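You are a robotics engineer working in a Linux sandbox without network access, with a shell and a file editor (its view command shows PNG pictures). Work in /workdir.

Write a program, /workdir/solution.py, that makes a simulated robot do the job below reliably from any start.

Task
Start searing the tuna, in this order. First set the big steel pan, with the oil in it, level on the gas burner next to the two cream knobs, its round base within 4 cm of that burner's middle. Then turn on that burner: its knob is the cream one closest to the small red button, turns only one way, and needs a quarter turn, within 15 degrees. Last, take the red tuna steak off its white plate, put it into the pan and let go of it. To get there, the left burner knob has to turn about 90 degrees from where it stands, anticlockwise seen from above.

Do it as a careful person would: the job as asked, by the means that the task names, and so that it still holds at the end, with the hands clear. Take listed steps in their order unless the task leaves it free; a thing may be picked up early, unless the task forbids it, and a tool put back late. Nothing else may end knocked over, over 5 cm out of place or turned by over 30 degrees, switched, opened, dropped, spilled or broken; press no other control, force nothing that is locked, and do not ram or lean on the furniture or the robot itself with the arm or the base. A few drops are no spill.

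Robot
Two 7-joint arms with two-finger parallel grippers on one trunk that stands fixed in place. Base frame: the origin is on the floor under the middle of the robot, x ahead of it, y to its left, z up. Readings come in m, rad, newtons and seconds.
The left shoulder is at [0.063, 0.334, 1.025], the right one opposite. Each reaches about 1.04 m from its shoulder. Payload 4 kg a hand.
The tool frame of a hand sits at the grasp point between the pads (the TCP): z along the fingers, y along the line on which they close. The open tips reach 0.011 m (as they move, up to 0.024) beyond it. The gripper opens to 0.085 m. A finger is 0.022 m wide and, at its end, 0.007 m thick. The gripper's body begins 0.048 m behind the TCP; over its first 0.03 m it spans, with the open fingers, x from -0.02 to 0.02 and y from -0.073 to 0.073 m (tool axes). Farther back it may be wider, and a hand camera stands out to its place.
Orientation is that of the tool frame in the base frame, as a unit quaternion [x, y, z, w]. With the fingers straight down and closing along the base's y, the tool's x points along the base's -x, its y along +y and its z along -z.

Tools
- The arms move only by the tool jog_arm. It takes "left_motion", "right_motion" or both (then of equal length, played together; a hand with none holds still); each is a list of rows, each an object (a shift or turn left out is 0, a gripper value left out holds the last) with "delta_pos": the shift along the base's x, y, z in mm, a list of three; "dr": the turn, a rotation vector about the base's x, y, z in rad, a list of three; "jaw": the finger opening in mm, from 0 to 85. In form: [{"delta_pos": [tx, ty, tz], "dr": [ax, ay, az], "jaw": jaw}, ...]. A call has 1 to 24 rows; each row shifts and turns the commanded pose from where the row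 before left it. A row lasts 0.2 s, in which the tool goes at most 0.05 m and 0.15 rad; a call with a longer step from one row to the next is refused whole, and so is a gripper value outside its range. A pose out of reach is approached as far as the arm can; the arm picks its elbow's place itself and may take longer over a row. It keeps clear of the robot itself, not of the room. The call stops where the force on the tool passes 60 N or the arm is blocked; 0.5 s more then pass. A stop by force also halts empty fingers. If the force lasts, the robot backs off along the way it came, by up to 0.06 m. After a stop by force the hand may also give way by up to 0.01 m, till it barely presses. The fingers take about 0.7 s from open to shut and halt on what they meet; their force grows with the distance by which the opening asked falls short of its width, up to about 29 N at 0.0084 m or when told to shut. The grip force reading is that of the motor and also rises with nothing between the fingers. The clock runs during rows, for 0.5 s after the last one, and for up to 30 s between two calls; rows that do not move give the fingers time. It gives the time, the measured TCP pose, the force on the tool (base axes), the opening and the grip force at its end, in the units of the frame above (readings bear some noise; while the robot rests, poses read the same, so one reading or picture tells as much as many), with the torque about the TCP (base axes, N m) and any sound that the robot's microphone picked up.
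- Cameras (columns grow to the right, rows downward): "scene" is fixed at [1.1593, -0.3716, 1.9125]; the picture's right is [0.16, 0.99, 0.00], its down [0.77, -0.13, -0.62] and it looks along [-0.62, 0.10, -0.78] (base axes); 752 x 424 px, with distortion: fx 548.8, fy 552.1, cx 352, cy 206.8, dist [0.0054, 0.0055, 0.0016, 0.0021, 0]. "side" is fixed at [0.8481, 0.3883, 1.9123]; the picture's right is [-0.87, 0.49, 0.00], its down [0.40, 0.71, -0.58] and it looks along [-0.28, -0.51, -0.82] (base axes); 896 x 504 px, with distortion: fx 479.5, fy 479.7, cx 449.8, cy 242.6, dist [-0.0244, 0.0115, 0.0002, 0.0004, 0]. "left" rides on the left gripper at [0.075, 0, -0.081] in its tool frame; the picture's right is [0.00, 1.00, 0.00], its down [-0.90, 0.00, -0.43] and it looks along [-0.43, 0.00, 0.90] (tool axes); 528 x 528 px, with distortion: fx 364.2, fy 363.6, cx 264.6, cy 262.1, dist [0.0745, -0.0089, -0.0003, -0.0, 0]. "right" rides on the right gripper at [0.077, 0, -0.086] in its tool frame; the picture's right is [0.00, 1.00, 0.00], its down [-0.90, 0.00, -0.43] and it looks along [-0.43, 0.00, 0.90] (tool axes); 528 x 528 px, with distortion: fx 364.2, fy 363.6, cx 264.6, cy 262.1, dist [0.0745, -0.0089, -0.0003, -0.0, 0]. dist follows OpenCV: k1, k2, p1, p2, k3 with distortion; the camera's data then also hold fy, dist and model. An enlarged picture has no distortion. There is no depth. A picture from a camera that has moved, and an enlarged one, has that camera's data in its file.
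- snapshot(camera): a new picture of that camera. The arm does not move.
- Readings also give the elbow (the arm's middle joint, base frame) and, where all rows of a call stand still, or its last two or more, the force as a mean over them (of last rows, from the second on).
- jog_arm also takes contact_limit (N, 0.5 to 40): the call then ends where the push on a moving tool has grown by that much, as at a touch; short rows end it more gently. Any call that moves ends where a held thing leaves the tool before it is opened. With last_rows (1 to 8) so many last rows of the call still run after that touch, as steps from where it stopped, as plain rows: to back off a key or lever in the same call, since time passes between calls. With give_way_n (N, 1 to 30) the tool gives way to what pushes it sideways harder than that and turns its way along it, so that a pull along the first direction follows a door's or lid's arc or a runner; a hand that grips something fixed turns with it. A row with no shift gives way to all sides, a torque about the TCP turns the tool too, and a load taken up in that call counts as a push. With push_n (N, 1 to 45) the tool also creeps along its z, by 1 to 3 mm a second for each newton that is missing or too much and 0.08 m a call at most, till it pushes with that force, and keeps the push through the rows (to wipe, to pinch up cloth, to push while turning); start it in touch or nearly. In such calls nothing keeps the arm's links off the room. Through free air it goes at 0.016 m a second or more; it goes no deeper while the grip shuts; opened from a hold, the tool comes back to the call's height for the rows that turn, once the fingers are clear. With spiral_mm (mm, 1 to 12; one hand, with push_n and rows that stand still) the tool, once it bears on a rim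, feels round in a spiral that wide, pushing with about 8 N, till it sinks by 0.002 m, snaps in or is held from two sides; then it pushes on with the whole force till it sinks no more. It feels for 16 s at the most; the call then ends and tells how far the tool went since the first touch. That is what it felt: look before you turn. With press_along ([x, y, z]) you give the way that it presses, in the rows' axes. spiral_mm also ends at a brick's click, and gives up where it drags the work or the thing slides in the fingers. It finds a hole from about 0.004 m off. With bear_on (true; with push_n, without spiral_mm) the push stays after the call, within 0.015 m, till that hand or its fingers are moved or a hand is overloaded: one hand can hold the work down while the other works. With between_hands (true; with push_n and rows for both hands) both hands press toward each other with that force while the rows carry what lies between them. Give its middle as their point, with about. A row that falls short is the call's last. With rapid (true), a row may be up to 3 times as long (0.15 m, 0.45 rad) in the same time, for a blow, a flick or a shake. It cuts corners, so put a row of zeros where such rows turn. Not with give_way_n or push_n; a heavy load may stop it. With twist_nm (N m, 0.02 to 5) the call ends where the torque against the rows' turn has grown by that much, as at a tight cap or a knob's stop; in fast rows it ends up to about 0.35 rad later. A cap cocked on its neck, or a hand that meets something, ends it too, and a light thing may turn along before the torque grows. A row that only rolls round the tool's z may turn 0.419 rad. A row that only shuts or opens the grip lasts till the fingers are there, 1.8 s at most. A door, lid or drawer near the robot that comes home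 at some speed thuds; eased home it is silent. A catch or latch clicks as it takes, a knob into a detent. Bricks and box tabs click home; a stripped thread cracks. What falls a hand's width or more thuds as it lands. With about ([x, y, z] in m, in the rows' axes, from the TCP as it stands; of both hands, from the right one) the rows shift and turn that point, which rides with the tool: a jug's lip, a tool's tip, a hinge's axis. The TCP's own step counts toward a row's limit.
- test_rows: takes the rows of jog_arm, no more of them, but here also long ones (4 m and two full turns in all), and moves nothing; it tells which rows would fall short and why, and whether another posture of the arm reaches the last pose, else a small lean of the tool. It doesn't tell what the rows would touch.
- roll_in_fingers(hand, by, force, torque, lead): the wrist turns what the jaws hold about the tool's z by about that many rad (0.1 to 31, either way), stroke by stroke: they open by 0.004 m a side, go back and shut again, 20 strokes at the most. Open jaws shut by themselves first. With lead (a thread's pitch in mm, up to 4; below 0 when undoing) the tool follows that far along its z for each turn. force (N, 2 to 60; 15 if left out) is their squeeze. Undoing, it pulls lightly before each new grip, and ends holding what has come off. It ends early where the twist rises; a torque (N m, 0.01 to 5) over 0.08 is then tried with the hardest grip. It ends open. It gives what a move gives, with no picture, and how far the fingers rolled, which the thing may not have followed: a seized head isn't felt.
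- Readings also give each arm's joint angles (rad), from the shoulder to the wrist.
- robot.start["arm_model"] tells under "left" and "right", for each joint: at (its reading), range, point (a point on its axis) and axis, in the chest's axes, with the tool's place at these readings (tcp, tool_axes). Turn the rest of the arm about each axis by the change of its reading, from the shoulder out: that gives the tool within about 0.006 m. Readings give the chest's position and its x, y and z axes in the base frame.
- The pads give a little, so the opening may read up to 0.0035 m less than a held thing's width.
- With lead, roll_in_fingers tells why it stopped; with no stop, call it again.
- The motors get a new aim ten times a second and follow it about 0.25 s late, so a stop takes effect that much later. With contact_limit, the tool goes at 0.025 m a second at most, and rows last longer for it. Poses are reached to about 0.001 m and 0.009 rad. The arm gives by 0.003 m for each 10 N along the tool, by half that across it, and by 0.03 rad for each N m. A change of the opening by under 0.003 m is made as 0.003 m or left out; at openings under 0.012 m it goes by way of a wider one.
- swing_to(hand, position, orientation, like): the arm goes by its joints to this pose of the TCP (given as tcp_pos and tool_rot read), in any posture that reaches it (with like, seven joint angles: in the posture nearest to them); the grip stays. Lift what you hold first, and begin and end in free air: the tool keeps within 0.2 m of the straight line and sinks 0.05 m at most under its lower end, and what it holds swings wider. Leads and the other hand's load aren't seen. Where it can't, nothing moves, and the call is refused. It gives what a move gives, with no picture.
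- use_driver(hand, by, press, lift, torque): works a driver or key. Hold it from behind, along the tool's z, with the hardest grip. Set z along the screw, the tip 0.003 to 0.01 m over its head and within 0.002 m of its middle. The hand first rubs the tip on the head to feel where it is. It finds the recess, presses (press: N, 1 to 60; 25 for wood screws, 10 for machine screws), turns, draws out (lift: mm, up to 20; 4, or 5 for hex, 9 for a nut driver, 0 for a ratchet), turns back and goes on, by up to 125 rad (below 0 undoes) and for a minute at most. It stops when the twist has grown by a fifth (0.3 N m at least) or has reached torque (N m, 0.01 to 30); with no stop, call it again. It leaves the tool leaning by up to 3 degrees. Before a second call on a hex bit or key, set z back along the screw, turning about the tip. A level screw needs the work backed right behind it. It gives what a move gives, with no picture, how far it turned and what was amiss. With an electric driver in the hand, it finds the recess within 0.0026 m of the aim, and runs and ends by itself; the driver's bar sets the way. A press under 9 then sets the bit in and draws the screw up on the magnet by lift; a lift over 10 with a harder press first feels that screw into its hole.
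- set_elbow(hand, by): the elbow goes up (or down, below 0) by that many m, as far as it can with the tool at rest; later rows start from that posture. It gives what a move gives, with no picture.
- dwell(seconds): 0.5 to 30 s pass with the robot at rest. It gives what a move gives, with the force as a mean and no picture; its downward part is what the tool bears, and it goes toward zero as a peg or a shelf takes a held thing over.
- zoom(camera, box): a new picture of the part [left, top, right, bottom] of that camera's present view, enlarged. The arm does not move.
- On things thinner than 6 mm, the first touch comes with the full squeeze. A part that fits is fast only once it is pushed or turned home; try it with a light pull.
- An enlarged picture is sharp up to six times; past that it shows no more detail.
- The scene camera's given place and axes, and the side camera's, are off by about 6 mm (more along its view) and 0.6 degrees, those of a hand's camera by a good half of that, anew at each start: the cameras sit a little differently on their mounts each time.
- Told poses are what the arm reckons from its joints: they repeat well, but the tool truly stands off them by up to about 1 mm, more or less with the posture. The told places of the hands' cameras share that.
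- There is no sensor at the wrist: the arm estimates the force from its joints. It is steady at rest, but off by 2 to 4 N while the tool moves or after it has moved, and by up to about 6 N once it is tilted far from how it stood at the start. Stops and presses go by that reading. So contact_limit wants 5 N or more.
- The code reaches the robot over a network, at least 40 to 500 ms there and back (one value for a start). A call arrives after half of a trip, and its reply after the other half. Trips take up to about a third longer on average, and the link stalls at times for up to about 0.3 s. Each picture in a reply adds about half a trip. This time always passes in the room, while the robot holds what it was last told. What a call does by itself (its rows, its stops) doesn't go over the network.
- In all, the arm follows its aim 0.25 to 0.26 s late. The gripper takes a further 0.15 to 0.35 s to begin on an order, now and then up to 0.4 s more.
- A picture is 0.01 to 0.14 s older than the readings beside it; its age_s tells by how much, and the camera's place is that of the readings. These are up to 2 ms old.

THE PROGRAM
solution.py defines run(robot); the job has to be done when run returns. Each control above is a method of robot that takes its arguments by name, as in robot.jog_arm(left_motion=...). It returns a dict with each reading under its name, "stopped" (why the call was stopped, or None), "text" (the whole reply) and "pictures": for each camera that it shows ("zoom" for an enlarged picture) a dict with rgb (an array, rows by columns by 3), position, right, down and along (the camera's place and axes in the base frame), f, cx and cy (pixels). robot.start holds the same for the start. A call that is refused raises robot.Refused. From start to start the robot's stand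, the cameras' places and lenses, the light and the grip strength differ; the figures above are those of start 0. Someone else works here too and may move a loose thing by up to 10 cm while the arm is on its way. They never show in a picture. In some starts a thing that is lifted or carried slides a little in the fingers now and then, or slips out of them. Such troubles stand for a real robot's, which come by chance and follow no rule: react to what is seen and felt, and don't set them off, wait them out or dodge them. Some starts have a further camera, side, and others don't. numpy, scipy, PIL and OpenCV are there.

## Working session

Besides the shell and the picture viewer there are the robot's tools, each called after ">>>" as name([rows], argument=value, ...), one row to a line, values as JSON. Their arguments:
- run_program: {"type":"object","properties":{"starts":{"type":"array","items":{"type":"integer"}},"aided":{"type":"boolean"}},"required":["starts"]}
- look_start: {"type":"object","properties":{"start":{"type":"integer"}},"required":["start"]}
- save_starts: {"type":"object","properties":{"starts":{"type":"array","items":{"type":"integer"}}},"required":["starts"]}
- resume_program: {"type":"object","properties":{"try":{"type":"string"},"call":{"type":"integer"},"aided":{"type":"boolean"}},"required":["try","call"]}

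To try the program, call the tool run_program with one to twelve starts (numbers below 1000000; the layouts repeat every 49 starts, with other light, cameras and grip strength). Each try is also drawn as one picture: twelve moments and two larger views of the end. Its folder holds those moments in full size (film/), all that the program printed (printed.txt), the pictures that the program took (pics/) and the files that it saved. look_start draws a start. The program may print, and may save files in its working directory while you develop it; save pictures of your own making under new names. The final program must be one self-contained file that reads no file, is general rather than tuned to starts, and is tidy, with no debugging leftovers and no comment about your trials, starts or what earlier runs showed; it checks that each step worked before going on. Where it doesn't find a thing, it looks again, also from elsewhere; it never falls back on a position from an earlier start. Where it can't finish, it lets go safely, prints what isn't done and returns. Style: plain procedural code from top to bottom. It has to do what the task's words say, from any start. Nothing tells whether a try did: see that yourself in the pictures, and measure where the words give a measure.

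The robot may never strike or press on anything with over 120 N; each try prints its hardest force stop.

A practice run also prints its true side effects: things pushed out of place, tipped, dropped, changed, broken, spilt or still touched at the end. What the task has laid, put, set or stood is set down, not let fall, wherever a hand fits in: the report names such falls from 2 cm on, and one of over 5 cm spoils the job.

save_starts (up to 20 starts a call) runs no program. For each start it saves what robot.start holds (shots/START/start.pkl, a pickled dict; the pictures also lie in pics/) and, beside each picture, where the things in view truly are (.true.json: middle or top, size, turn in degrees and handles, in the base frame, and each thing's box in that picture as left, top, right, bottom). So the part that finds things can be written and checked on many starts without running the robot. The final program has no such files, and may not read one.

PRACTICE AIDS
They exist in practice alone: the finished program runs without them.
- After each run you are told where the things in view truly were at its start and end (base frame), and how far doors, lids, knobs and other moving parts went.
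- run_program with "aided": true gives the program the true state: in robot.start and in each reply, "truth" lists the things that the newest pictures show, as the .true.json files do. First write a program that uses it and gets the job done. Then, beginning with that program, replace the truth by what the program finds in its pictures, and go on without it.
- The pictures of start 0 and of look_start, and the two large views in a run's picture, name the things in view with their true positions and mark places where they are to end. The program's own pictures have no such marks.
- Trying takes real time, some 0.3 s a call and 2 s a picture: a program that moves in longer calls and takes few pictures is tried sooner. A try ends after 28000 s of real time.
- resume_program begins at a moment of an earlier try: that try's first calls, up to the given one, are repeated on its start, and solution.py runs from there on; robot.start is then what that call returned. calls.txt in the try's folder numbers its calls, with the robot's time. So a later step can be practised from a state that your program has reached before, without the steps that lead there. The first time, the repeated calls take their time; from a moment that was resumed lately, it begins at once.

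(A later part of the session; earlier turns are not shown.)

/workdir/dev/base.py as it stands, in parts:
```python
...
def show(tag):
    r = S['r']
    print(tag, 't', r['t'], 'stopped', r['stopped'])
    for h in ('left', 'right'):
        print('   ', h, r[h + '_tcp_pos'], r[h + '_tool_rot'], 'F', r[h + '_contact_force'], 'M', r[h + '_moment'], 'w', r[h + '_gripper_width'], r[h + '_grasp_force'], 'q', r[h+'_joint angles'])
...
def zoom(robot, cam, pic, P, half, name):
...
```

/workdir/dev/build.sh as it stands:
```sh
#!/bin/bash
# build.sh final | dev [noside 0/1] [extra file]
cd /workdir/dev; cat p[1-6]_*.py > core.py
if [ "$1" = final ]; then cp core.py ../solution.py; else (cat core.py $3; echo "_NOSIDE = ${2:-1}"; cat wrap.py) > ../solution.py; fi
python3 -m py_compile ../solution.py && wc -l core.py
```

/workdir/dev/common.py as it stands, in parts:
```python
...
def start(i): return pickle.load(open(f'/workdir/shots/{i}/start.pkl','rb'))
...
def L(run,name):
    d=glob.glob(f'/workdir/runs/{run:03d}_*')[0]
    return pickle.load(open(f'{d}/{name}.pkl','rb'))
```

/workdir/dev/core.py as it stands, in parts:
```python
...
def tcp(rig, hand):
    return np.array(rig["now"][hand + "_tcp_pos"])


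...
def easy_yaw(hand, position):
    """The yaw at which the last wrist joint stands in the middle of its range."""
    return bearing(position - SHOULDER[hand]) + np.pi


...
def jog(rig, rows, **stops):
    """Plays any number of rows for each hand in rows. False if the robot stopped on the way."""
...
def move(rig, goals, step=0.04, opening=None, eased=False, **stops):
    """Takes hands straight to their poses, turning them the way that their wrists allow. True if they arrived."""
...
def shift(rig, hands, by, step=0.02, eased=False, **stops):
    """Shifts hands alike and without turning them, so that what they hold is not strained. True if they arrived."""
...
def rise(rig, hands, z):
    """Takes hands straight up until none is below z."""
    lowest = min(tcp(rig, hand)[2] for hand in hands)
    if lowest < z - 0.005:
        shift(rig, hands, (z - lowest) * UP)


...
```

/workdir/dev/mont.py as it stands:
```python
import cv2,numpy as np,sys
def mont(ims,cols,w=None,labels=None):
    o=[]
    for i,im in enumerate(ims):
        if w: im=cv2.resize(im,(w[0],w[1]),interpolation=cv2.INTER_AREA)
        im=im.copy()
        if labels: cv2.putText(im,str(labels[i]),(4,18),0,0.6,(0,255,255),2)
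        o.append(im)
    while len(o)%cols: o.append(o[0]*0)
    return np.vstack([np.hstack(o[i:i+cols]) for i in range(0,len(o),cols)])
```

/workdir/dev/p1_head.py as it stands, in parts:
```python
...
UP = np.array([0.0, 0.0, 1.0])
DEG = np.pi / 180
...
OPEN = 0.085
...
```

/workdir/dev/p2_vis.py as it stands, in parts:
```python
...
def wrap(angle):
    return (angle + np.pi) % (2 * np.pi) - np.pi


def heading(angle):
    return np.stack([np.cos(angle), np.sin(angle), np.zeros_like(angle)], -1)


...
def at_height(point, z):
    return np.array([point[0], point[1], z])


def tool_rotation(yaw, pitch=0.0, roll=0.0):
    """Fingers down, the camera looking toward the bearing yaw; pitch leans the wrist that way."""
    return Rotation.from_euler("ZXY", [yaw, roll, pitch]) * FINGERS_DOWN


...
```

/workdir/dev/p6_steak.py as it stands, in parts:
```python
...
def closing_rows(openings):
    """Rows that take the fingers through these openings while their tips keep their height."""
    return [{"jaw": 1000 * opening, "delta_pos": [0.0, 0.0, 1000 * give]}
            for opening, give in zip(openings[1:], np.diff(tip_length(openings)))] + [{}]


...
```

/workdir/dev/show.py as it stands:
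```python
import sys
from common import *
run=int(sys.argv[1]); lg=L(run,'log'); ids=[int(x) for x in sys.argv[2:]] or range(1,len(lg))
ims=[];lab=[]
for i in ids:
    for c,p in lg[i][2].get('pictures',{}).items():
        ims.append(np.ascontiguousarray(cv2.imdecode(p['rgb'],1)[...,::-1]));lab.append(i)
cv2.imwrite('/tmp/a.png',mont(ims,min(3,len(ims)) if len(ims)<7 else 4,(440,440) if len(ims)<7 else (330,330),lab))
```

View /tmp/a.png

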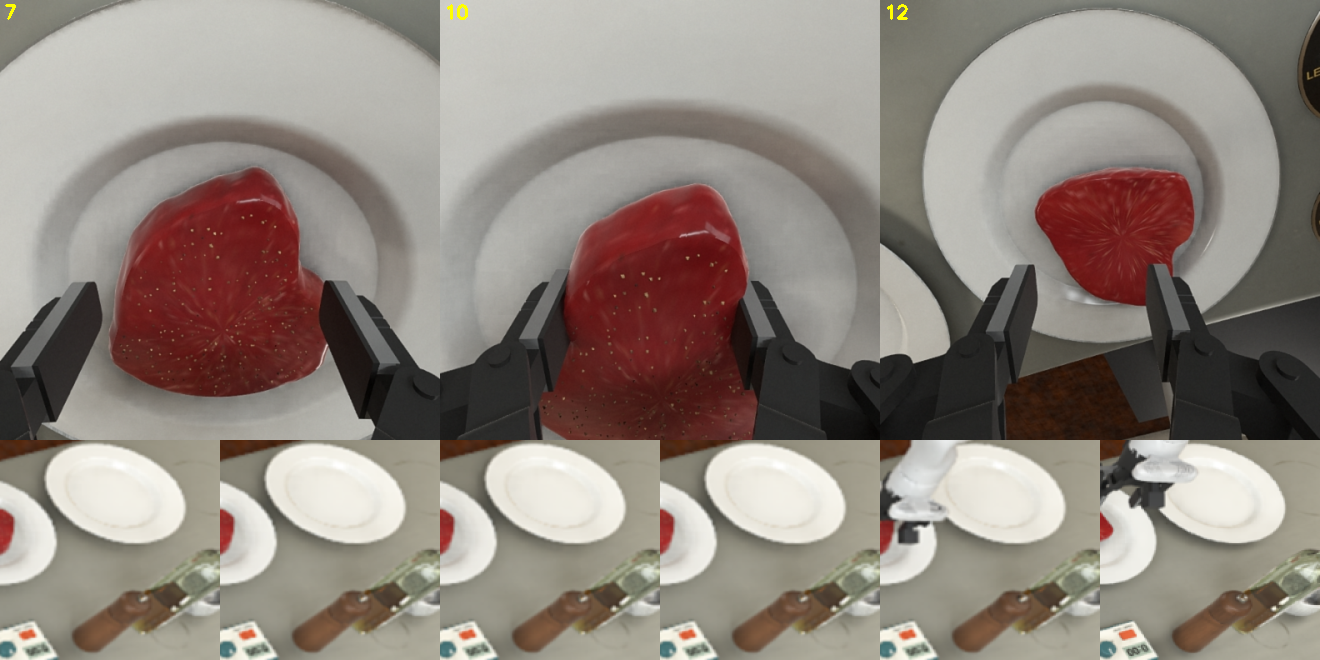

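```bash
cd /workdir/dev && tail -8 ../runs/011_start2/calls.txt; cat > x3.py <<'E'

def sear(rig, steps):
    A=np.array
    rig["now"]=rig["robot"].dwell(seconds=0.5)
    angle=5.9167
    shift(rig,["left"],(0.9265-tcp(rig,"left")[2])*UP,step=0.006)
    inward = [{"delta_pos": (-3 * heading(angle)).tolist()}] * 3
    jog(rig, {"left": inward + closing_rows(np.linspace(OPEN, 0.055, 6))})
    jog(rig, {"left": closing_rows([0.055,0.050])})
    for i in range(10):
        ok=shift(rig,["left"],0.017*UP,step=0.006)
        if i in (1,3,5,9) or not ok: rig["robot"].snapshot(camera="left")
        if not ok: break
    globals()["stand_by"]=lambda *a:None
E
./build.sh dev 1 x3.py
```

```text
64 114.3 s jog_arm
65 116.0 s jog_arm
66 116.3 s snapshot
67 121.4 s jog_arm
68 123.9 s jog_arm
69 124.2 s snapshot
70 127.7 s jog_arm
71 127.9 s snapshot
872 core.py
```

>>> resume_program(try="011_start2", call=65, aided=true)

```text
start 2: the program ran to its end; ended at 136 s after 15 calls; force stops 0; side effects: none; picture: runs/012_start2/film.png
truly, at the start (base frame, m): saute pan middle [0.357, -0.406, 0.993], turned -142.0 degrees; left burner top [0.443, -0.087, 0.932], turned -90.0 degrees; left burner knob middle [0.505, 0.125, 0.926], turned to 0.0 degrees (shut 0.0, open 180.0); tuna steak middle [0.471, 0.335, 0.928]; saute pan top [0.435, -0.345, 0.935], turned -90.0 degrees; right burner knob middle [0.385, 0.125, 0.926], turned to 0.0 degrees (shut 0.0, open 180.0); burner grate middle [0.443, -0.087, 0.92], turned -89.0 degrees; drip bowl middle [0.443, -0.087, 0.893], turned -90.0 degrees; peppered tuna plate middle [0.465, 0.335, 0.922], turned -70.0 degrees; burner grate middle [0.443, -0.371, 0.92], turned -90.0 degrees; pilot igniter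 button middle [0.592, 0.125, 0.923], slid to -0.0 (shut 0.0, open 0.005); drip bowl middle [0.443, -0.371, 0.893], turned -90.0 degrees
truly, at the end (base frame, m): saute pan middle [0.365, -0.153, 0.993], turned -142.0 degrees; left burner top [0.443, -0.087, 0.932], turned -90.0 degrees; left burner knob middle [0.505, 0.125, 0.926], turned to 90.3 degrees (shut 0.0, open 180.0); tuna steak middle [0.491, 0.309, 0.967]; saute pan top [0.442, -0.093, 0.935], turned -90.0 degrees; peppered tuna plate middle [0.465, 0.335, 0.922], turned -70.0 degrees; timer start button middle [0.704, 0.279, 0.934], slid to -0.0 (shut 0.0, open 0.002); right burner knob middle [0.385, 0.125, 0.926], turned to 0.0 degrees (shut 0.0, open 180.0); pilot igniter button middle [0.592, 0.125, 0.923], slid to -0.0 (shut 0.0, open 0.005); pepper mill middle [0.74, 0.39, 1.0], turned -90.0 degrees; kitchen timer middle [0.72, 0.25, 0.921], turned -90.0 degrees; timer dial middle [0.72, 0.224, 0.941], turned to 0.0 degrees (shut 0.0, open 240.0); canola oil bottle middle [0.73, 0.51, 1.054], turned -80.0 degrees; burner grate middle [0.443, -0.371, 0.92], turned -90.0 degrees; serving plate middle [0.46, 0.635, 0.922], turned -90.0 degrees; drip bowl middle [0.443, -0.371, 0.893], turned -90.0 degrees
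truly, parts that move: left burner knob turns from 0 (shut) to 180 (open) degrees: 0 at the start, 0 to 90.3 on the way, 90.3 at the end; right burner knob turns from 0 (shut) to 180 (open) degrees: 0 at the start, 0 to 0 on the way, 0 at the end; pilot igniter button slides from 0 (shut) to 5 (open) mm: -0 at the start, -0 to -0 on the way, -0 at the end; timer start button slides from 0 (shut) to 2 (open) mm: -0 at the start, -0 to -0 on the way, -0 at the end; timer dial turns from 0 (shut) to 240 (open) degrees: 0 at the start, 0 to 0 on the way, 0 at the end
Not done: set the pan on the burner; turn the burner on; put the tuna into the pan
```

```bash
cd /workdir/runs; cut -c1-170 $(ls -d */ | tail -1)log.txt; cd ../dev; python3 show.py 12
```

```text
1  t117 | l [0.4967,0.3282,0.9693] F[0.0,0.1,1.0] M[0.07,0.01,-0.08] w0.0853 g0.0 | r [0.3635,-0.3338,1.2144] F[0.1,-0.8,0.0] M[0.2,0.07,0.12] w0.0853 g0.1
  TRUE saute pan {'centre': [0.365, -0.153, 0.993], 'yaw': -142.0, 'tilt': 0}
  TRUE tuna steak {'centre': [0.471, 0.335, 0.928], 'top_z': 0.943}
  TRUE saute pan {'top': [0.442, -0.093, 0.935], 'yaw': -90.0}
  TRUE peppered tuna plate {'centre': [0.465, 0.335, 0.922], 'yaw': -70.0, 'tilt': 0}
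2 shift t120 | l [0.4983,0.3286,0.9298] F[1.3,1.7,6.9] M[-0.05,0.0,-0.08] w0.0856 g0.5
3  t122 | l [0.4901,0.3316,0.937] F[0.8,2.3,5.2] M[-0.24,-0.19,-0.13] w0.0592 g13.4
  TRUE tuna steak {'centre': [0.463, 0.34, 0.929], 'top_z': 0.948}
4  t124 | l [0.49,0.3318,0.9377] F[1.7,0.8,6.0] M[-0.04,-0.01,-0.05] w0.0555 g14.1
  TRUE tuna steak {'centre': [0.463, 0.34, 0.93], 'top_z': 0.95}
5 shift t125 | l [0.4881,0.3317,0.9518] F[-0.4,1.2,-1.5] M[-0.19,-0.22,-0.16] w0.0545 g12.0
  TRUE tuna steak {'centre': [0.461, 0.34, 0.936], 'top_z': 0.964}
6 shift t127 | l [0.4883,0.3314,0.9688] F[0.3,1.1,-2.8] M[-0.18,-0.03,-0.01] w0.0545 g11.5
  TRUE tuna steak {'centre': [0.462, 0.339, 0.947], 'top_z': 0.981}
7  snapshot left
  TRUE tuna steak {'centre': [0.462, 0.339, 0.947], 'top_z': 0.98}
8 shift t128 | l [0.4884,0.3315,0.9864] F[0.0,0.2,-2.1] M[-0.09,-0.05,0.02] w0.0545 g10.6
  TRUE tuna steak {'centre': [0.465, 0.338, 0.958], 'top_z': 0.998}
9 shift t130 | l [0.4887,0.3316,1.0034] F[0.0,1.4,-4.2] M[-0.14,-0.14,-0.11] w0.054 g11.2
  TRUE tuna steak {'centre': [0.469, 0.337, 0.967], 'top_z': 1.016}
10  snapshot left
  TRUE tuna steak {'centre': [0.469, 0.337, 0.966], 'top_z': 1.016}
11 shift t132 | l [0.4883,0.3319,1.0205] F[1.3,0.9,-3.3] M[-0.18,0.15,0.04] w0.0536 g10.1
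  TRUE tuna steak {'centre': [0.472, 0.336, 0.979], 'top_z': 1.032}
12 shift t133 | l [0.4888,0.332,1.0377] F[0.5,1.7,-4.0] M[-0.42,0.06,-0.06] w0.0536 g9.0
  TRUE tuna steak {'centre': [0.475, 0.335, 0.993], 'top_z': 1.048}
13  snapshot left
  TRUE tuna steak {'centre': [0.475, 0.335, 0.993], 'top_z': 1.047}
14 shift t135 | l [0.4887,0.3317,1.0546] F[1.6,-0.7,0.0] M[-0.08,0.15,-0.05] w0.0408 g0.3
  !! stopped in row 3 (left hand): the held thing left the tool; the commanded pose is now the measured one
  TRUE tuna steak {'centre': [0.493, 0.322, 0.968], 'top_z': 1.036}
15  snapshot left
```

View /tmp/a.png

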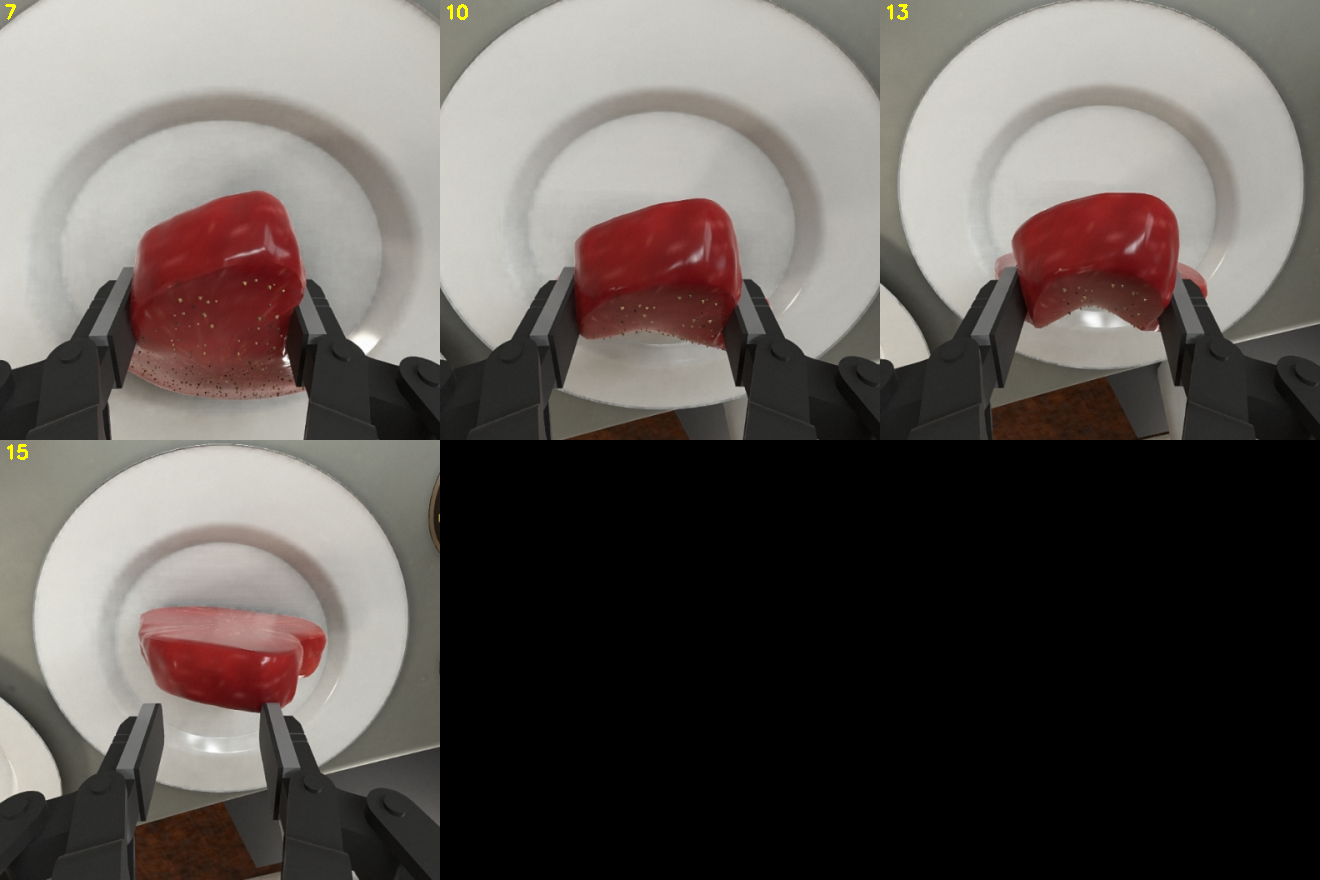

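```bash
cd /workdir/dev && cat > x4.py <<'E'

def arc_rows(rig,pivot,axis,total,n):
    p=tcp(rig,"left")-pivot
    way=[Rotation.from_rotvec(axis*total*i/n).apply(p) for i in range(n+1)]
    return [{"delta_pos":(1000*d).tolist(),"dr":(axis*total/n).tolist()} for d in np.diff(way,axis=0)]
def sear(rig, steps):
    A=np.array; R=rig["robot"]
    globals()["stand_by"]=lambda *a:None
    rig["now"]=R.dwell(seconds=0.5)
    c=A(CEN); out=heading(ANG); acr=heading(ANG+np.pi/2)
    yaw=min((ANG,ANG+np.pi),key=lambda y:abs(wrap(y-easy_yaw("left",c))))
    p=c+OFF*out+SIDE*acr
    move(rig,{"left":(at_height(p,0.965),tool_rotation(yaw))})
    move(rig,{"left":(at_height(p,ZLOW),tool_rotation(yaw))},step=0.007)
    n=int(SLIDE/0.004)
    jog(rig, {"left": [{"delta_pos": (-4 * out).tolist()}]*n+[{}]})
    jog(rig, {"left": closing_rows(np.linspace(OPEN, JAW, 8))})
    R.snapshot(camera="left")
    ok=True
    if LEAN:
        pivot=at_height(tcp(rig,"left")-0.085*out,0.915)
        for i in range(2): ok=ok and jog(rig,{"left":arc_rows(rig,pivot,-acr,LEAN*DEG/2,6)})
    while ok and tcp(rig,"left")[2]<1.1:
        ok=shift(rig,["left"],0.045*UP,step=0.012)
    R.snapshot(camera="left")
    for d in ([0,-.1,0],[0,.1,0],[0,0,0.001],[0,0,-0.001]):
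        ok=ok and shift(rig,["left"],A(d),step=0.04)
    R.snapshot(camera="left"); R.zoom(camera="scene",box=BOX)
E
cat > xp.sh <<'E'
#!/bin/bash
# xp.sh file "params"
cd /workdir/dev; (cat $1; echo "CEN=[.4692,.3353,.93];ANG=-21*DEG;SIDE=0.003;BOX=[440,110,640,310];ZLOW=0.926"; echo "$2") > /tmp/x.py; ./build.sh dev 1 /tmp/x.py
E
cat > last.sh <<'E'
#!/bin/bash
cd /workdir/runs; d=$(ls -d */ | tail -1); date; grep -v "TRUE saute\|snapshot" ${d}log.txt | sed 's/ | r .*//; s/M\[[^]]*\] //; s/TRUE tuna steak//' | cut -c1-150; cd ../dev; python3 show.py $((10#${d:0:3}))
E
chmod +x xp.sh last.sh; ./xp.sh x4.py "OFF=0.042;SLIDE=0.021;JAW=0.052;LEAN=50"
```

```text
872 core.py
```

>>> resume_program(try="011_start2", call=65, aided=true)

```text
start 2: the program ran to its end; ended at 141 s after 18 calls; force stops 0; side effects: tuna is still touched; picture: runs/013_start2/film.png
truly, at the start (base frame, m): saute pan middle [0.357, -0.406, 0.993], turned -142.0 degrees; left burner top [0.443, -0.087, 0.932], turned -90.0 degrees; left burner knob middle [0.505, 0.125, 0.926], turned to 0.0 degrees (shut 0.0, open 180.0); tuna steak middle [0.471, 0.335, 0.928]; saute pan top [0.435, -0.345, 0.935], turned -90.0 degrees; right burner knob middle [0.385, 0.125, 0.926], turned to 0.0 degrees (shut 0.0, open 180.0); burner grate middle [0.443, -0.087, 0.92], turned -89.0 degrees; drip bowl middle [0.443, -0.087, 0.893], turned -90.0 degrees; peppered tuna plate middle [0.465, 0.335, 0.922], turned -70.0 degrees; burner grate middle [0.443, -0.371, 0.92], turned -90.0 degrees; pilot igniter button middle [0.592, 0.125, 0.923], slid to -0.0 (shut 0.0, open 0.005); drip bowl middle [0.443, -0.371, 0.893], turned -90.0 degrees
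truly, at the end (base frame, m): saute pan middle [0.365, -0.153, 0.993], turned -142.0 degrees; left burner top [0.443, -0.087, 0.932], turned -90.0 degrees; left burner knob middle [0.505, 0.125, 0.926], turned to 90.3 degrees (shut 0.0, open 180.0); tuna steak middle [0.435, 0.348, 1.093]; saute pan top [0.442, -0.093, 0.935], turned -90.0 degrees; peppered tuna plate middle [0.465, 0.335, 0.922], turned -70.0 degrees; right burner knob middle [0.385, 0.125, 0.926], turned to 0.0 degrees (shut 0.0, open 180.0); burner grate middle [0.443, -0.371, 0.92], turned -90.0 degrees; pepper mill middle [0.74, 0.39, 1.0], turned -90.0 degrees; timer start button middle [0.704, 0.279, 0.934], slid to -0.0 (shut 0.0, open 0.002); pilot igniter button middle [0.592, 0.125, 0.923], slid to -0.0 (shut 0.0, open 0.005); drip bowl middle [0.443, -0.371, 0.893], turned -90.0 degrees; canola oil bottle middle [0.73, 0.51, 1.054], turned -80.0 degrees; timer dial middle [0.72, 0.224, 0.941], turned to 0.0 degrees (shut 0.0, open 240.0); kitchen timer middle [0.72, 0.25, 0.921], turned -90.0 degrees; serving plate middle [0.46, 0.635, 0.922], turned -90.0 degrees
truly, parts that move: left burner knob turns from 0 (shut) to 180 (open) degrees: 0 at the start, 0 to 90.3 on the way, 90.3 at the end; right burner knob turns from 0 (shut) to 180 (open) degrees: 0 at the start, 0 to 0 on the way, 0 at the end; pilot igniter button slides from 0 (shut) to 5 (open) mm: -0 at the start, -0 to -0 on the way, -0 at the end; timer start button slides from 0 (shut) to 2 (open) mm: -0 at the start, -0 to -0 on the way, -0 at the end; timer dial turns from 0 (shut) to 240 (open) degrees: 0 at the start, 0 to 0 on the way, 0 at the end
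Not done: set the pan on the burner; turn the burner on; put the tuna into the pan
```

```bash
/workdir/dev/last.sh
```

```text
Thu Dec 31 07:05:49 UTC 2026
1  t117 | l [0.4967,0.3282,0.9693] F[0.0,0.1,1.0] w0.0853 g0.0
   {'centre': [0.471, 0.335, 0.928], 'top_z': 0.943}
  TRUE peppered tuna plate {'centre': [0.465, 0.335, 0.922], 'yaw': -70.0, 'tilt': 0}
2 move t118 | l [0.51,0.3234,0.9651] F[-0.2,1.7,1.4] w0.0853 g0.0
3 move t120 | l [0.5088,0.3225,0.926] F[0.0,2.5,-0.1] w0.0853 g0.3
4  t122 | l [0.4904,0.3298,0.9256] F[1.3,0.5,0.9] w0.0853 g0.8
   {'centre': [0.46, 0.337, 0.928], 'top_z': 0.943}
5  t125 | l [0.491,0.3299,0.9348] F[1.2,0.5,3.2] w0.0555 g9.8
   {'centre': [0.459, 0.339, 0.929], 'top_z': 0.948}
   {'centre': [0.459, 0.339, 0.93], 'top_z': 0.949}
7  t128 | l [0.4752,0.3352,0.9682] F[0.2,1.1,-1.7] w0.0552 g9.7
   {'centre': [0.448, 0.343, 0.948], 'top_z': 0.992}
8  t130 | l [0.4484,0.3463,0.9923] F[0.7,0.4,-2.8] w0.0552 g9.7
   {'centre': [0.43, 0.35, 0.963], 'top_z': 1.024}
9 shift t132 | l [0.4482,0.3456,1.0378] F[-0.7,0.3,-2.6] w0.0552 g9.1
   {'centre': [0.434, 0.348, 1.005], 'top_z': 1.07}
10 shift t134 | l [0.4478,0.3459,1.0818] F[-1.6,-0.1,-3.1] w0.0552 g9.2
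   {'centre': [0.435, 0.348, 1.048], 'top_z': 1.114}
11 shift t135 | l [0.4481,0.3461,1.1263] F[1.0,-0.7,-3.7] w0.0552 g8.8
   {'centre': [0.435, 0.348, 1.093], 'top_z': 1.158}
   {'centre': [0.435, 0.348, 1.092], 'top_z': 1.158}
13 shift t137 | l [0.448,0.2459,1.1267] F[-0.5,-0.2,-2.1] w0.0552 g9.3
   {'centre': [0.435, 0.248, 1.093], 'top_z': 1.159}
14 shift t138 | l [0.4486,0.3464,1.1261] F[0.0,0.2,-4.6] w0.0552 g9.8
   {'centre': [0.435, 0.348, 1.093], 'top_z': 1.158}
15 shift t139 | l [0.4482,0.3456,1.1273] F[-1.2,0.8,-4.5] w0.0552 g9.5
   {'centre': [0.435, 0.348, 1.094], 'top_z': 1.159}
16 shift t140 | l [0.4485,0.3454,1.1266] F[-1.1,0.5,-4.3] w0.0552 g9.2
   {'centre': [0.435, 0.348, 1.093], 'top_z': 1.159}
18  zoom scene
```

View /tmp/a.png

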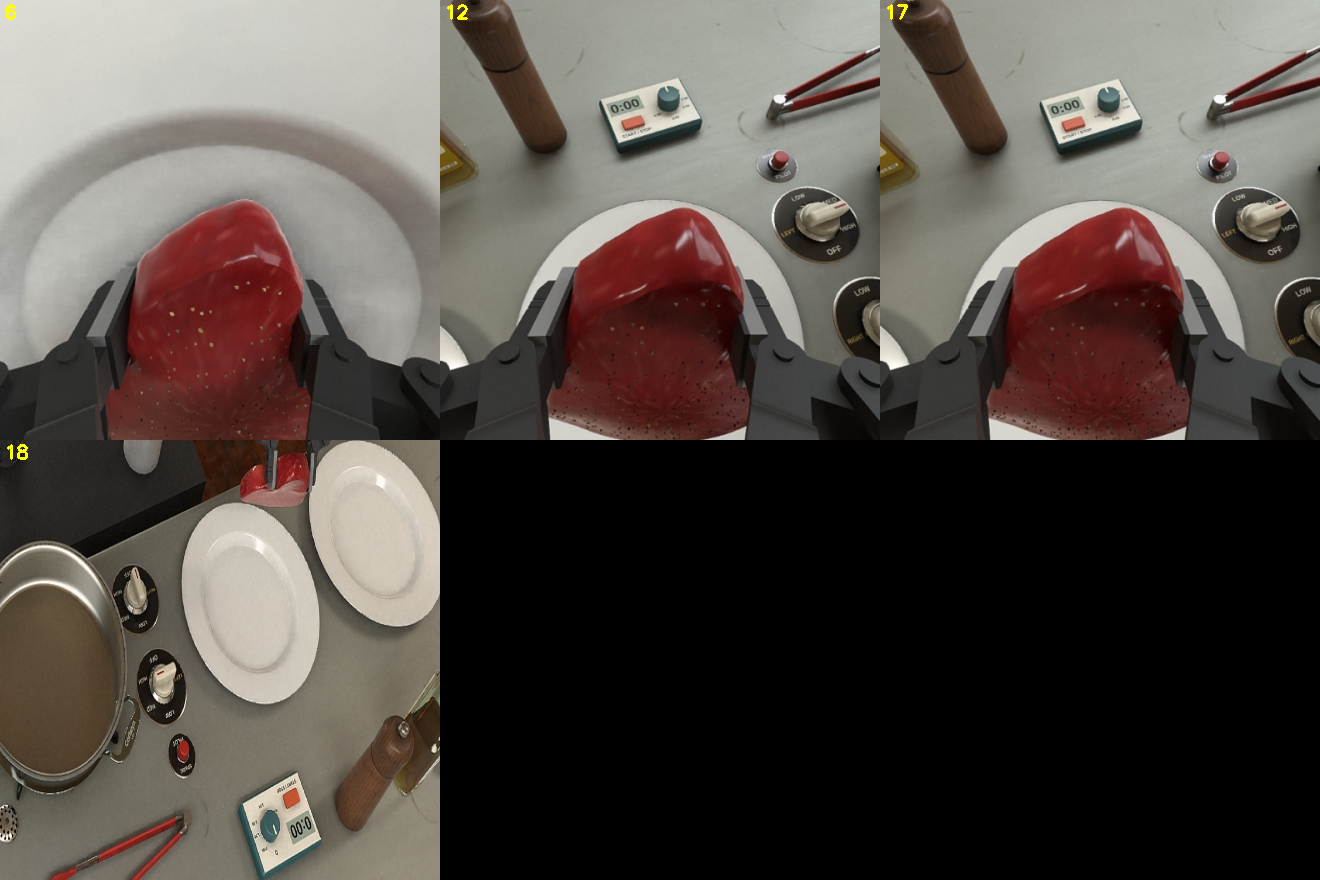

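```bash
cd /workdir/dev && python3 -c "
from common import *
lg=L(13,'log')
for i in (5,8,11): print(lg[i][2]['left_joint angles'], lg[i][2]['left_elbow'])
print([j['range'] for j in start(2)['arm_model']['left']['joints']] if 'joints' in start(2)['arm_model']['left'] else start(2)['arm_model']['left'])
print([l for l in lg[8][2]['text'].split('\n') if 'allow' in l])
"; cat kin.py; tail -2 ../runs/013_start2/calls.txt; (sed -n '1,5p' x4.py; cat <<'E'
def sear(rig, steps):
    A=np.array; R=rig["robot"]
    globals()["stand_by"]=lambda *a:None
    out=heading(ANG); acr=heading(ANG+np.pi/2)
    floor=A([.4411,-.0923,.9353])
    pivot=floor-0.05*out
    rel=Rotation.from_rotvec(-acr*50*DEG).apply(0.085*out+0.022*UP)
    shift(rig,["left"],at_height(pivot+rel,1.11)-tcp(rig,"left"),step=0.04,eased=True)
    R.snapshot(camera="left")
    shift(rig,["left"],pivot+rel+0.006*UP-tcp(rig,"left"),step=0.015,eased=True)
    R.snapshot(camera="left")
    for i in range(2): jog(rig,{"left":arc_rows(rig,pivot+0.006*UP,acr,25*DEG,7)})
    shift(rig,["left"],-0.006*UP,step=0.002,contact_limit=7)
    R.snapshot(camera="left")
    jog(rig,{"left":closing_rows(np.linspace(0.052,OPEN,5))})
    shift(rig, ["left"], 0.012 * out + 0.004 * UP, step=0.005)
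    rise(rig,["left"],1.08)
    R.snapshot(camera="left")
E
) > x5.py; ./xp.sh x5.py ""
```

```text
[0.166, 0.403, 0.234, 1.74, -0.108, 1.009, 0.482] [0.225, 0.3079, 1.411]
[-0.323, 0.019, 0.23, 2.496, -1.569, 0.658, 2.264] [0.0671, 0.338, 1.4449]
[-0.363, -0.248, 0.141, 2.168, -0.892, 0.803, 1.382] [-0.038, 0.2992, 1.4329]
{'at': [0.52971, 0.10699, -0.0391, 1.10305, 0.00454, 1.93173, 2.57488], 'range': [[-3.05433, 3.05433], [-2.19911, 2.19911], [-3.05433, 3.05433], [0.03491, 2.53073], [-3.05433, 3.05433], [-2.04204, 2.04204], [-3.05433, 3.05433]], 'point': [[0.06, 0.33, -0.1284], [0.0627, 0.3346, 0.0], [0.0853, 0.3288, 0.2092], [0.1013, 0.3121, 0.4184], [0.2623, 0.202, 0.492], [0.3458, 0.1486, 0.5294], [0.3457, 0.1484, 0.3619]], 'axis': [[0.0, 0.0, -1.0], [0.5053, 0.863, 0.0], [0.0921, -0.0539, 0.9943], [0.5384, 0.8427, -0.0042], [0.7892, -0.5025, 0.3531], [0.5371, 0.8435, 0.0], [-0.0001, 0.0001, -1.0]], 'slides': [False, False, False, False, False, False, False], 'tcp': [0.3457, 0.1484, 0.2199], 'tool_axes': [[-1.0, 0.0003, 0.0001], [0.0003, 1.0, 0.0001], [-0.0001, 0.0001, -1.0]]}
["left joints allow a turn about the tool's z of: [0.698, -5.236]"]
from common import *
from base import Rot, down
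from scipy.optimize import least_squares
s0=start(0); AM=s0['arm_model']; CH=np.array(s0['chest position'])
def fk(h,q,all=False):
    m=AM[h]; R=np.eye(3); t=np.zeros(3); pts=[];ax=[]
    for i in range(7):
        p=np.array(m['point'][i]); a=np.array(m['axis'][i])
        pts.append(R@p+t+CH); ax.append(R@a)
        Ri=cv2.Rodrigues(a*(q[i]-m['at'][i]))[0]
        t=R@(p-Ri@p)+t; R=R@Ri
    P=R@np.array(m['tcp'])+t+CH; Q=R@np.array(m['tool_axes']).T
    return (P,Q,np.array(pts),np.array(ax)) if all else (P,Q)
def ik(h,P,Q,q0):
    lo,hi=np.array(AM[h]['range']).T
    q=np.array(q0,float)
    for it in range(150):
        p,R,pts,ax=fk(h,q,True)
        e=np.r_[P-p,.3*cv2.Rodrigues(Q@R.T)[0].ravel()]
        if np.linalg.norm(e)<3e-4: return q
        J=np.vstack([np.cross(ax,p-pts).T,.3*ax.T])
        d=J.T@np.linalg.solve(J@J.T+1e-4*np.eye(6),e)
        q=np.clip(q+d*min(1,.2/abs(d).max()),lo,hi)
if __name__=='__main__':
    np.set_printoptions(precision=2,suppress=True)
    p=np.array(AM['left']['point']); print(np.linalg.norm(p[3]-p[1]),np.linalg.norm(p[5]-p[3]),np.linalg.norm(p[5]-AM['left']['tcp']))
    print(fk('left',[0.161, 0.07, 0.014, 2.004, 0.068, 0.777, 2.951])[0].round(4).tolist())
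    for pan in ([.535,-.395],[.6,-.43],[.435,-.295],[.443,-.037]):
      print(pan)
      for a in (65,80,95,110,125,140,155,170,185):
        o=''
        for lean in (-45,-35,-25,-15,0,15,25,35,45):
            A=np.radians(a); P=np.array([pan[0]+.135*np.cos(A),pan[1]+.135*np.sin(A),.98])
            R=down(A+np.pi/2,np.radians(lean)).as_matrix()
            W=P-R[:,2]*.3095
            d=np.linalg.norm(W-[.063,.334,1.025])
            o+=' %3d:%.3f'%(lean,d)
        print(a,o)
82 140.6 s snapshot
83 140.9 s zoom
872 core.py
```

>>> resume_program(try="013_start2", call=76, aided=true)

```text
start 2: the program ran to its end; ended at 156 s after 12 calls; force stops 0; side effects: none; picture: runs/014_start2/film.png
truly, at the start (base frame, m): saute pan middle [0.357, -0.406, 0.993], turned -142.0 degrees; left burner top [0.443, -0.087, 0.932], turned -90.0 degrees; left burner knob middle [0.505, 0.125, 0.926], turned to 0.0 degrees (shut 0.0, open 180.0); tuna steak middle [0.471, 0.335, 0.928]; saute pan top [0.435, -0.345, 0.935], turned -90.0 degrees; right burner knob middle [0.385, 0.125, 0.926], turned to 0.0 degrees (shut 0.0, open 180.0); burner grate middle [0.443, -0.087, 0.92], turned -89.0 degrees; drip bowl middle [0.443, -0.087, 0.893], turned -90.0 degrees; peppered tuna plate middle [0.465, 0.335, 0.922], turned -70.0 degrees; burner grate middle [0.443, -0.371, 0.92], turned -90.0 degrees; pilot igniter button middle [0.592, 0.125, 0.923], slid to -0.0 (shut 0.0, open 0.005); drip bowl middle [0.443, -0.371, 0.893], turned -90.0 degrees
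truly, at the end (base frame, m): saute pan middle [0.365, -0.153, 0.993], turned -142.0 degrees; left burner top [0.443, -0.087, 0.932], turned -90.0 degrees; left burner knob middle [0.505, 0.125, 0.926], turned to 90.3 degrees (shut 0.0, open 180.0); tuna steak middle [0.44, -0.096, 0.949]; saute pan top [0.442, -0.093, 0.935], turned -90.0 degrees; burner grate middle [0.443, -0.087, 0.92], turned -89.0 degrees; tongs middle [0.69, -0.035, 0.925], turned -86.0 degrees; right burner knob middle [0.385, 0.125, 0.926], turned to 0.0 degrees (shut 0.0, open 180.0); pilot igniter button middle [0.592, 0.125, 0.923], slid to -0.0 (shut 0.0, open 0.005); burner grate middle [0.443, -0.371, 0.92], turned -90.0 degrees; drip bowl middle [0.443, -0.371, 0.893], turned -90.0 degrees; turner middle [0.73, -0.35, 0.92], turned 96.0 degrees; timer dial middle [0.72, 0.224, 0.941], turned to 0.0 degrees (shut 0.0, open 240.0)
truly, parts that move: left burner knob turns from 0 (shut) to 180 (open) degrees: 0 at the start, 0 to 90.3 on the way, 90.3 at the end; right burner knob turns from 0 (shut) to 180 (open) degrees: 0 at the start, 0 to 0 on the way, 0 at the end; pilot igniter button slides from 0 (shut) to 5 (open) mm: -0 at the start, -0 to -0 on the way, -0 at the end; timer start button slides from 0 (shut) to 2 (open) mm: -0 at the start, -0 to -0 on the way, -0 at the end; timer dial turns from 0 (shut) to 240 (open) degrees: 0 at the start, 0 to 0 on the way, 0 at the end
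Not done: set the pan on the burner; turn the burner on; put the tuna into the pan
```

```bash
/workdir/dev/last.sh
```

```text
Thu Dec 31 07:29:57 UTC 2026
1 shift t140 | l [0.4304,-0.0877,1.1104] F[-0.7,1.6,-4.3] w0.0552 g9.5
   {'centre': [0.417, -0.086, 1.077], 'top_z': 1.143}
3 shift t143 | l [0.4292,-0.0877,1.0208] F[-0.9,-0.1,-2.5] w0.0552 g9.4
   {'centre': [0.415, -0.086, 0.989], 'top_z': 1.053}
  TRUE peppered tuna plate {'centre': [0.465, 0.335, 0.922], 'yaw': -70.0, 'tilt': 0}
   {'centre': [0.415, -0.085, 0.989], 'top_z': 1.053}
5  t146 | l [0.4575,-0.0989,0.9964] F[-0.4,-0.2,-0.3] w0.0552 g9.3
   {'centre': [0.431, -0.092, 0.974], 'top_z': 1.021}
6  t148 | l [0.4734,-0.1047,0.9631] F[0.7,-0.2,-2.2] w0.0552 g9.5
   {'centre': [0.441, -0.096, 0.954], 'top_z': 0.977}
7 shift t149 | l [0.4737,-0.1047,0.958] F[-0.3,0.8,-0.3] w0.0552 g9.2
   {'centre': [0.441, -0.096, 0.951], 'top_z': 0.971}
9  t152 | l [0.473,-0.1047,0.9495] F[0.3,0.0,0.0] w0.0853 g0.0
   {'centre': [0.44, -0.096, 0.949], 'top_z': 0.965}
10 shift t153 | l [0.4843,-0.1087,0.9523] F[-1.1,0.1,-0.8] w0.0853 g0.0
11 shift<rise t155 | l [0.4844,-0.1087,1.0803] F[0.3,1.8,-1.0] w0.0853 g0.1
```

View /tmp/a.png

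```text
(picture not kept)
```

```bash
cd /workdir; ls -la --time-style=full-iso runs/013_start2 runs/014_start2 | cut -c30-; ls -la --time-style=full-iso runs/014_start2/pics | tail -12 | cut -c30-; ls -la --time-style=full-iso dev/x5.py solution.py; tail -13 runs/014_start2/calls.txt; cd dev; python3 -c "
from common import *
lg=L(14,'log')
print(lg[7][2]['text'])"
```

```text
4096 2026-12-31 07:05:48.108651694 +0000 .
4096 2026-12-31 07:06:19.620653023 +0000 ..
1534 1970-01-01 00:00:00.000000000 +0000 calls.txt
4096 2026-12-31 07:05:48.096651694 +0000 film
2245 1970-01-01 00:00:00.000000000 +0000 film.png
1738 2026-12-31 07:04:16.704647839 +0000 log.pkl
2544 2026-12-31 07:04:16.700647839 +0000 log.txt
4096 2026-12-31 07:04:16.672509107 +0000 pics
  83 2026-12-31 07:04:16.700647839 +0000 printed.txt
5429 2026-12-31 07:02:01.216955942 +0000 solution.py



4096 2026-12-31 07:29:52.420712613 +0000 .
4096 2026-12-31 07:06:19.620653023 +0000 ..
1634 1970-01-01 00:00:00.000000000 +0000 calls.txt
4096 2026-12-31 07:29:52.396712612 +0000 film
6019 1970-01-01 00:00:00.000000000 +0000 film.png
8944 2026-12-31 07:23:49.270294254 +0000 log.pkl
1498 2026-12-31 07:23:49.268697296 +0000 log.txt
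4096 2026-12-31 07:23:49.244372635 +0000 pics
  83 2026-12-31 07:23:49.268697296 +0000 printed.txt
5164 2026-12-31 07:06:19.626273530 +0000 solution.py

96 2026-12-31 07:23:49.244372635 +0000 .
96 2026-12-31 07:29:52.420712613 +0000 ..
76 1970-01-01 00:00:00.000000000 +0000 103_left.json
69 1970-01-01 00:00:00.000000000 +0000 103_left.png
75 1970-01-01 00:00:00.000000000 +0000 105_left.json
10 1970-01-01 00:00:00.000000000 +0000 105_left.png
78 1970-01-01 00:00:00.000000000 +0000 110_left.json
67 1970-01-01 00:00:00.000000000 +0000 110_left.png
78 1970-01-01 00:00:00.000000000 +0000 114_left.json
04 1970-01-01 00:00:00.000000000 +0000 114_left.png
-rw-r--r-- 1 agent agent  1099 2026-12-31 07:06:12.036652703 +0000 dev/x5.py
-rw-r--r-- 1 agent agent 45164 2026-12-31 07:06:12.060420259 +0000 solution.py
76 135.0 s jog_arm
77 140.1 s jog_arm
78 140.3 s snapshot
79 143.2 s jog_arm
80 143.5 s snapshot
81 145.8 s jog_arm
82 147.9 s jog_arm
83 149.4 s jog_arm
84 149.7 s snapshot
85 151.6 s jog_arm
86 152.9 s jog_arm
87 155.1 s jog_arm
88 155.3 s snapshot
t: 149.4
left_tcp_pos: [0.4737, -0.1047, 0.958]
left_tool_rot: [0.983, -0.182, 0.003, 0.001]
left_contact_force: [-0.3, 0.8, -0.3]
left_moment: [-0.18, -0.14, -0.02]
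left_gripper_width: 0.0552
left_grasp_force: 9.2
left_joint angles: [-2.005, -0.892, -2.213, 0.99, -0.672, 1.52, -0.035]
left_elbow: [0.1851, 0.0241, 1.2849]
right_tcp_pos: [0.3635, -0.3337, 1.2144]
right_tool_rot: [0.992, 0.001, 0.123, 0.002]
right_contact_force: [-0.2, -1.5, -0.2]
right_moment: [0.36, -0.03, 0.16]
right_gripper_width: 0.0853
right_grasp_force: 0.1
right_joint angles: [0.216, -0.192, 0.168, 1.515, 0.047, 1.571, -0.04]
right_elbow: [-0.016, -0.3523, 1.438]
left joints allow a turn about the tool's z of: [3.316, -3.142]
chest position: [0.0, -0.0, 1.0248]
chest axes: [[1.0, 0.0, 0.0], [0.0, 1.0, 0.0], [0.0, 0.0, 1.0]]
```

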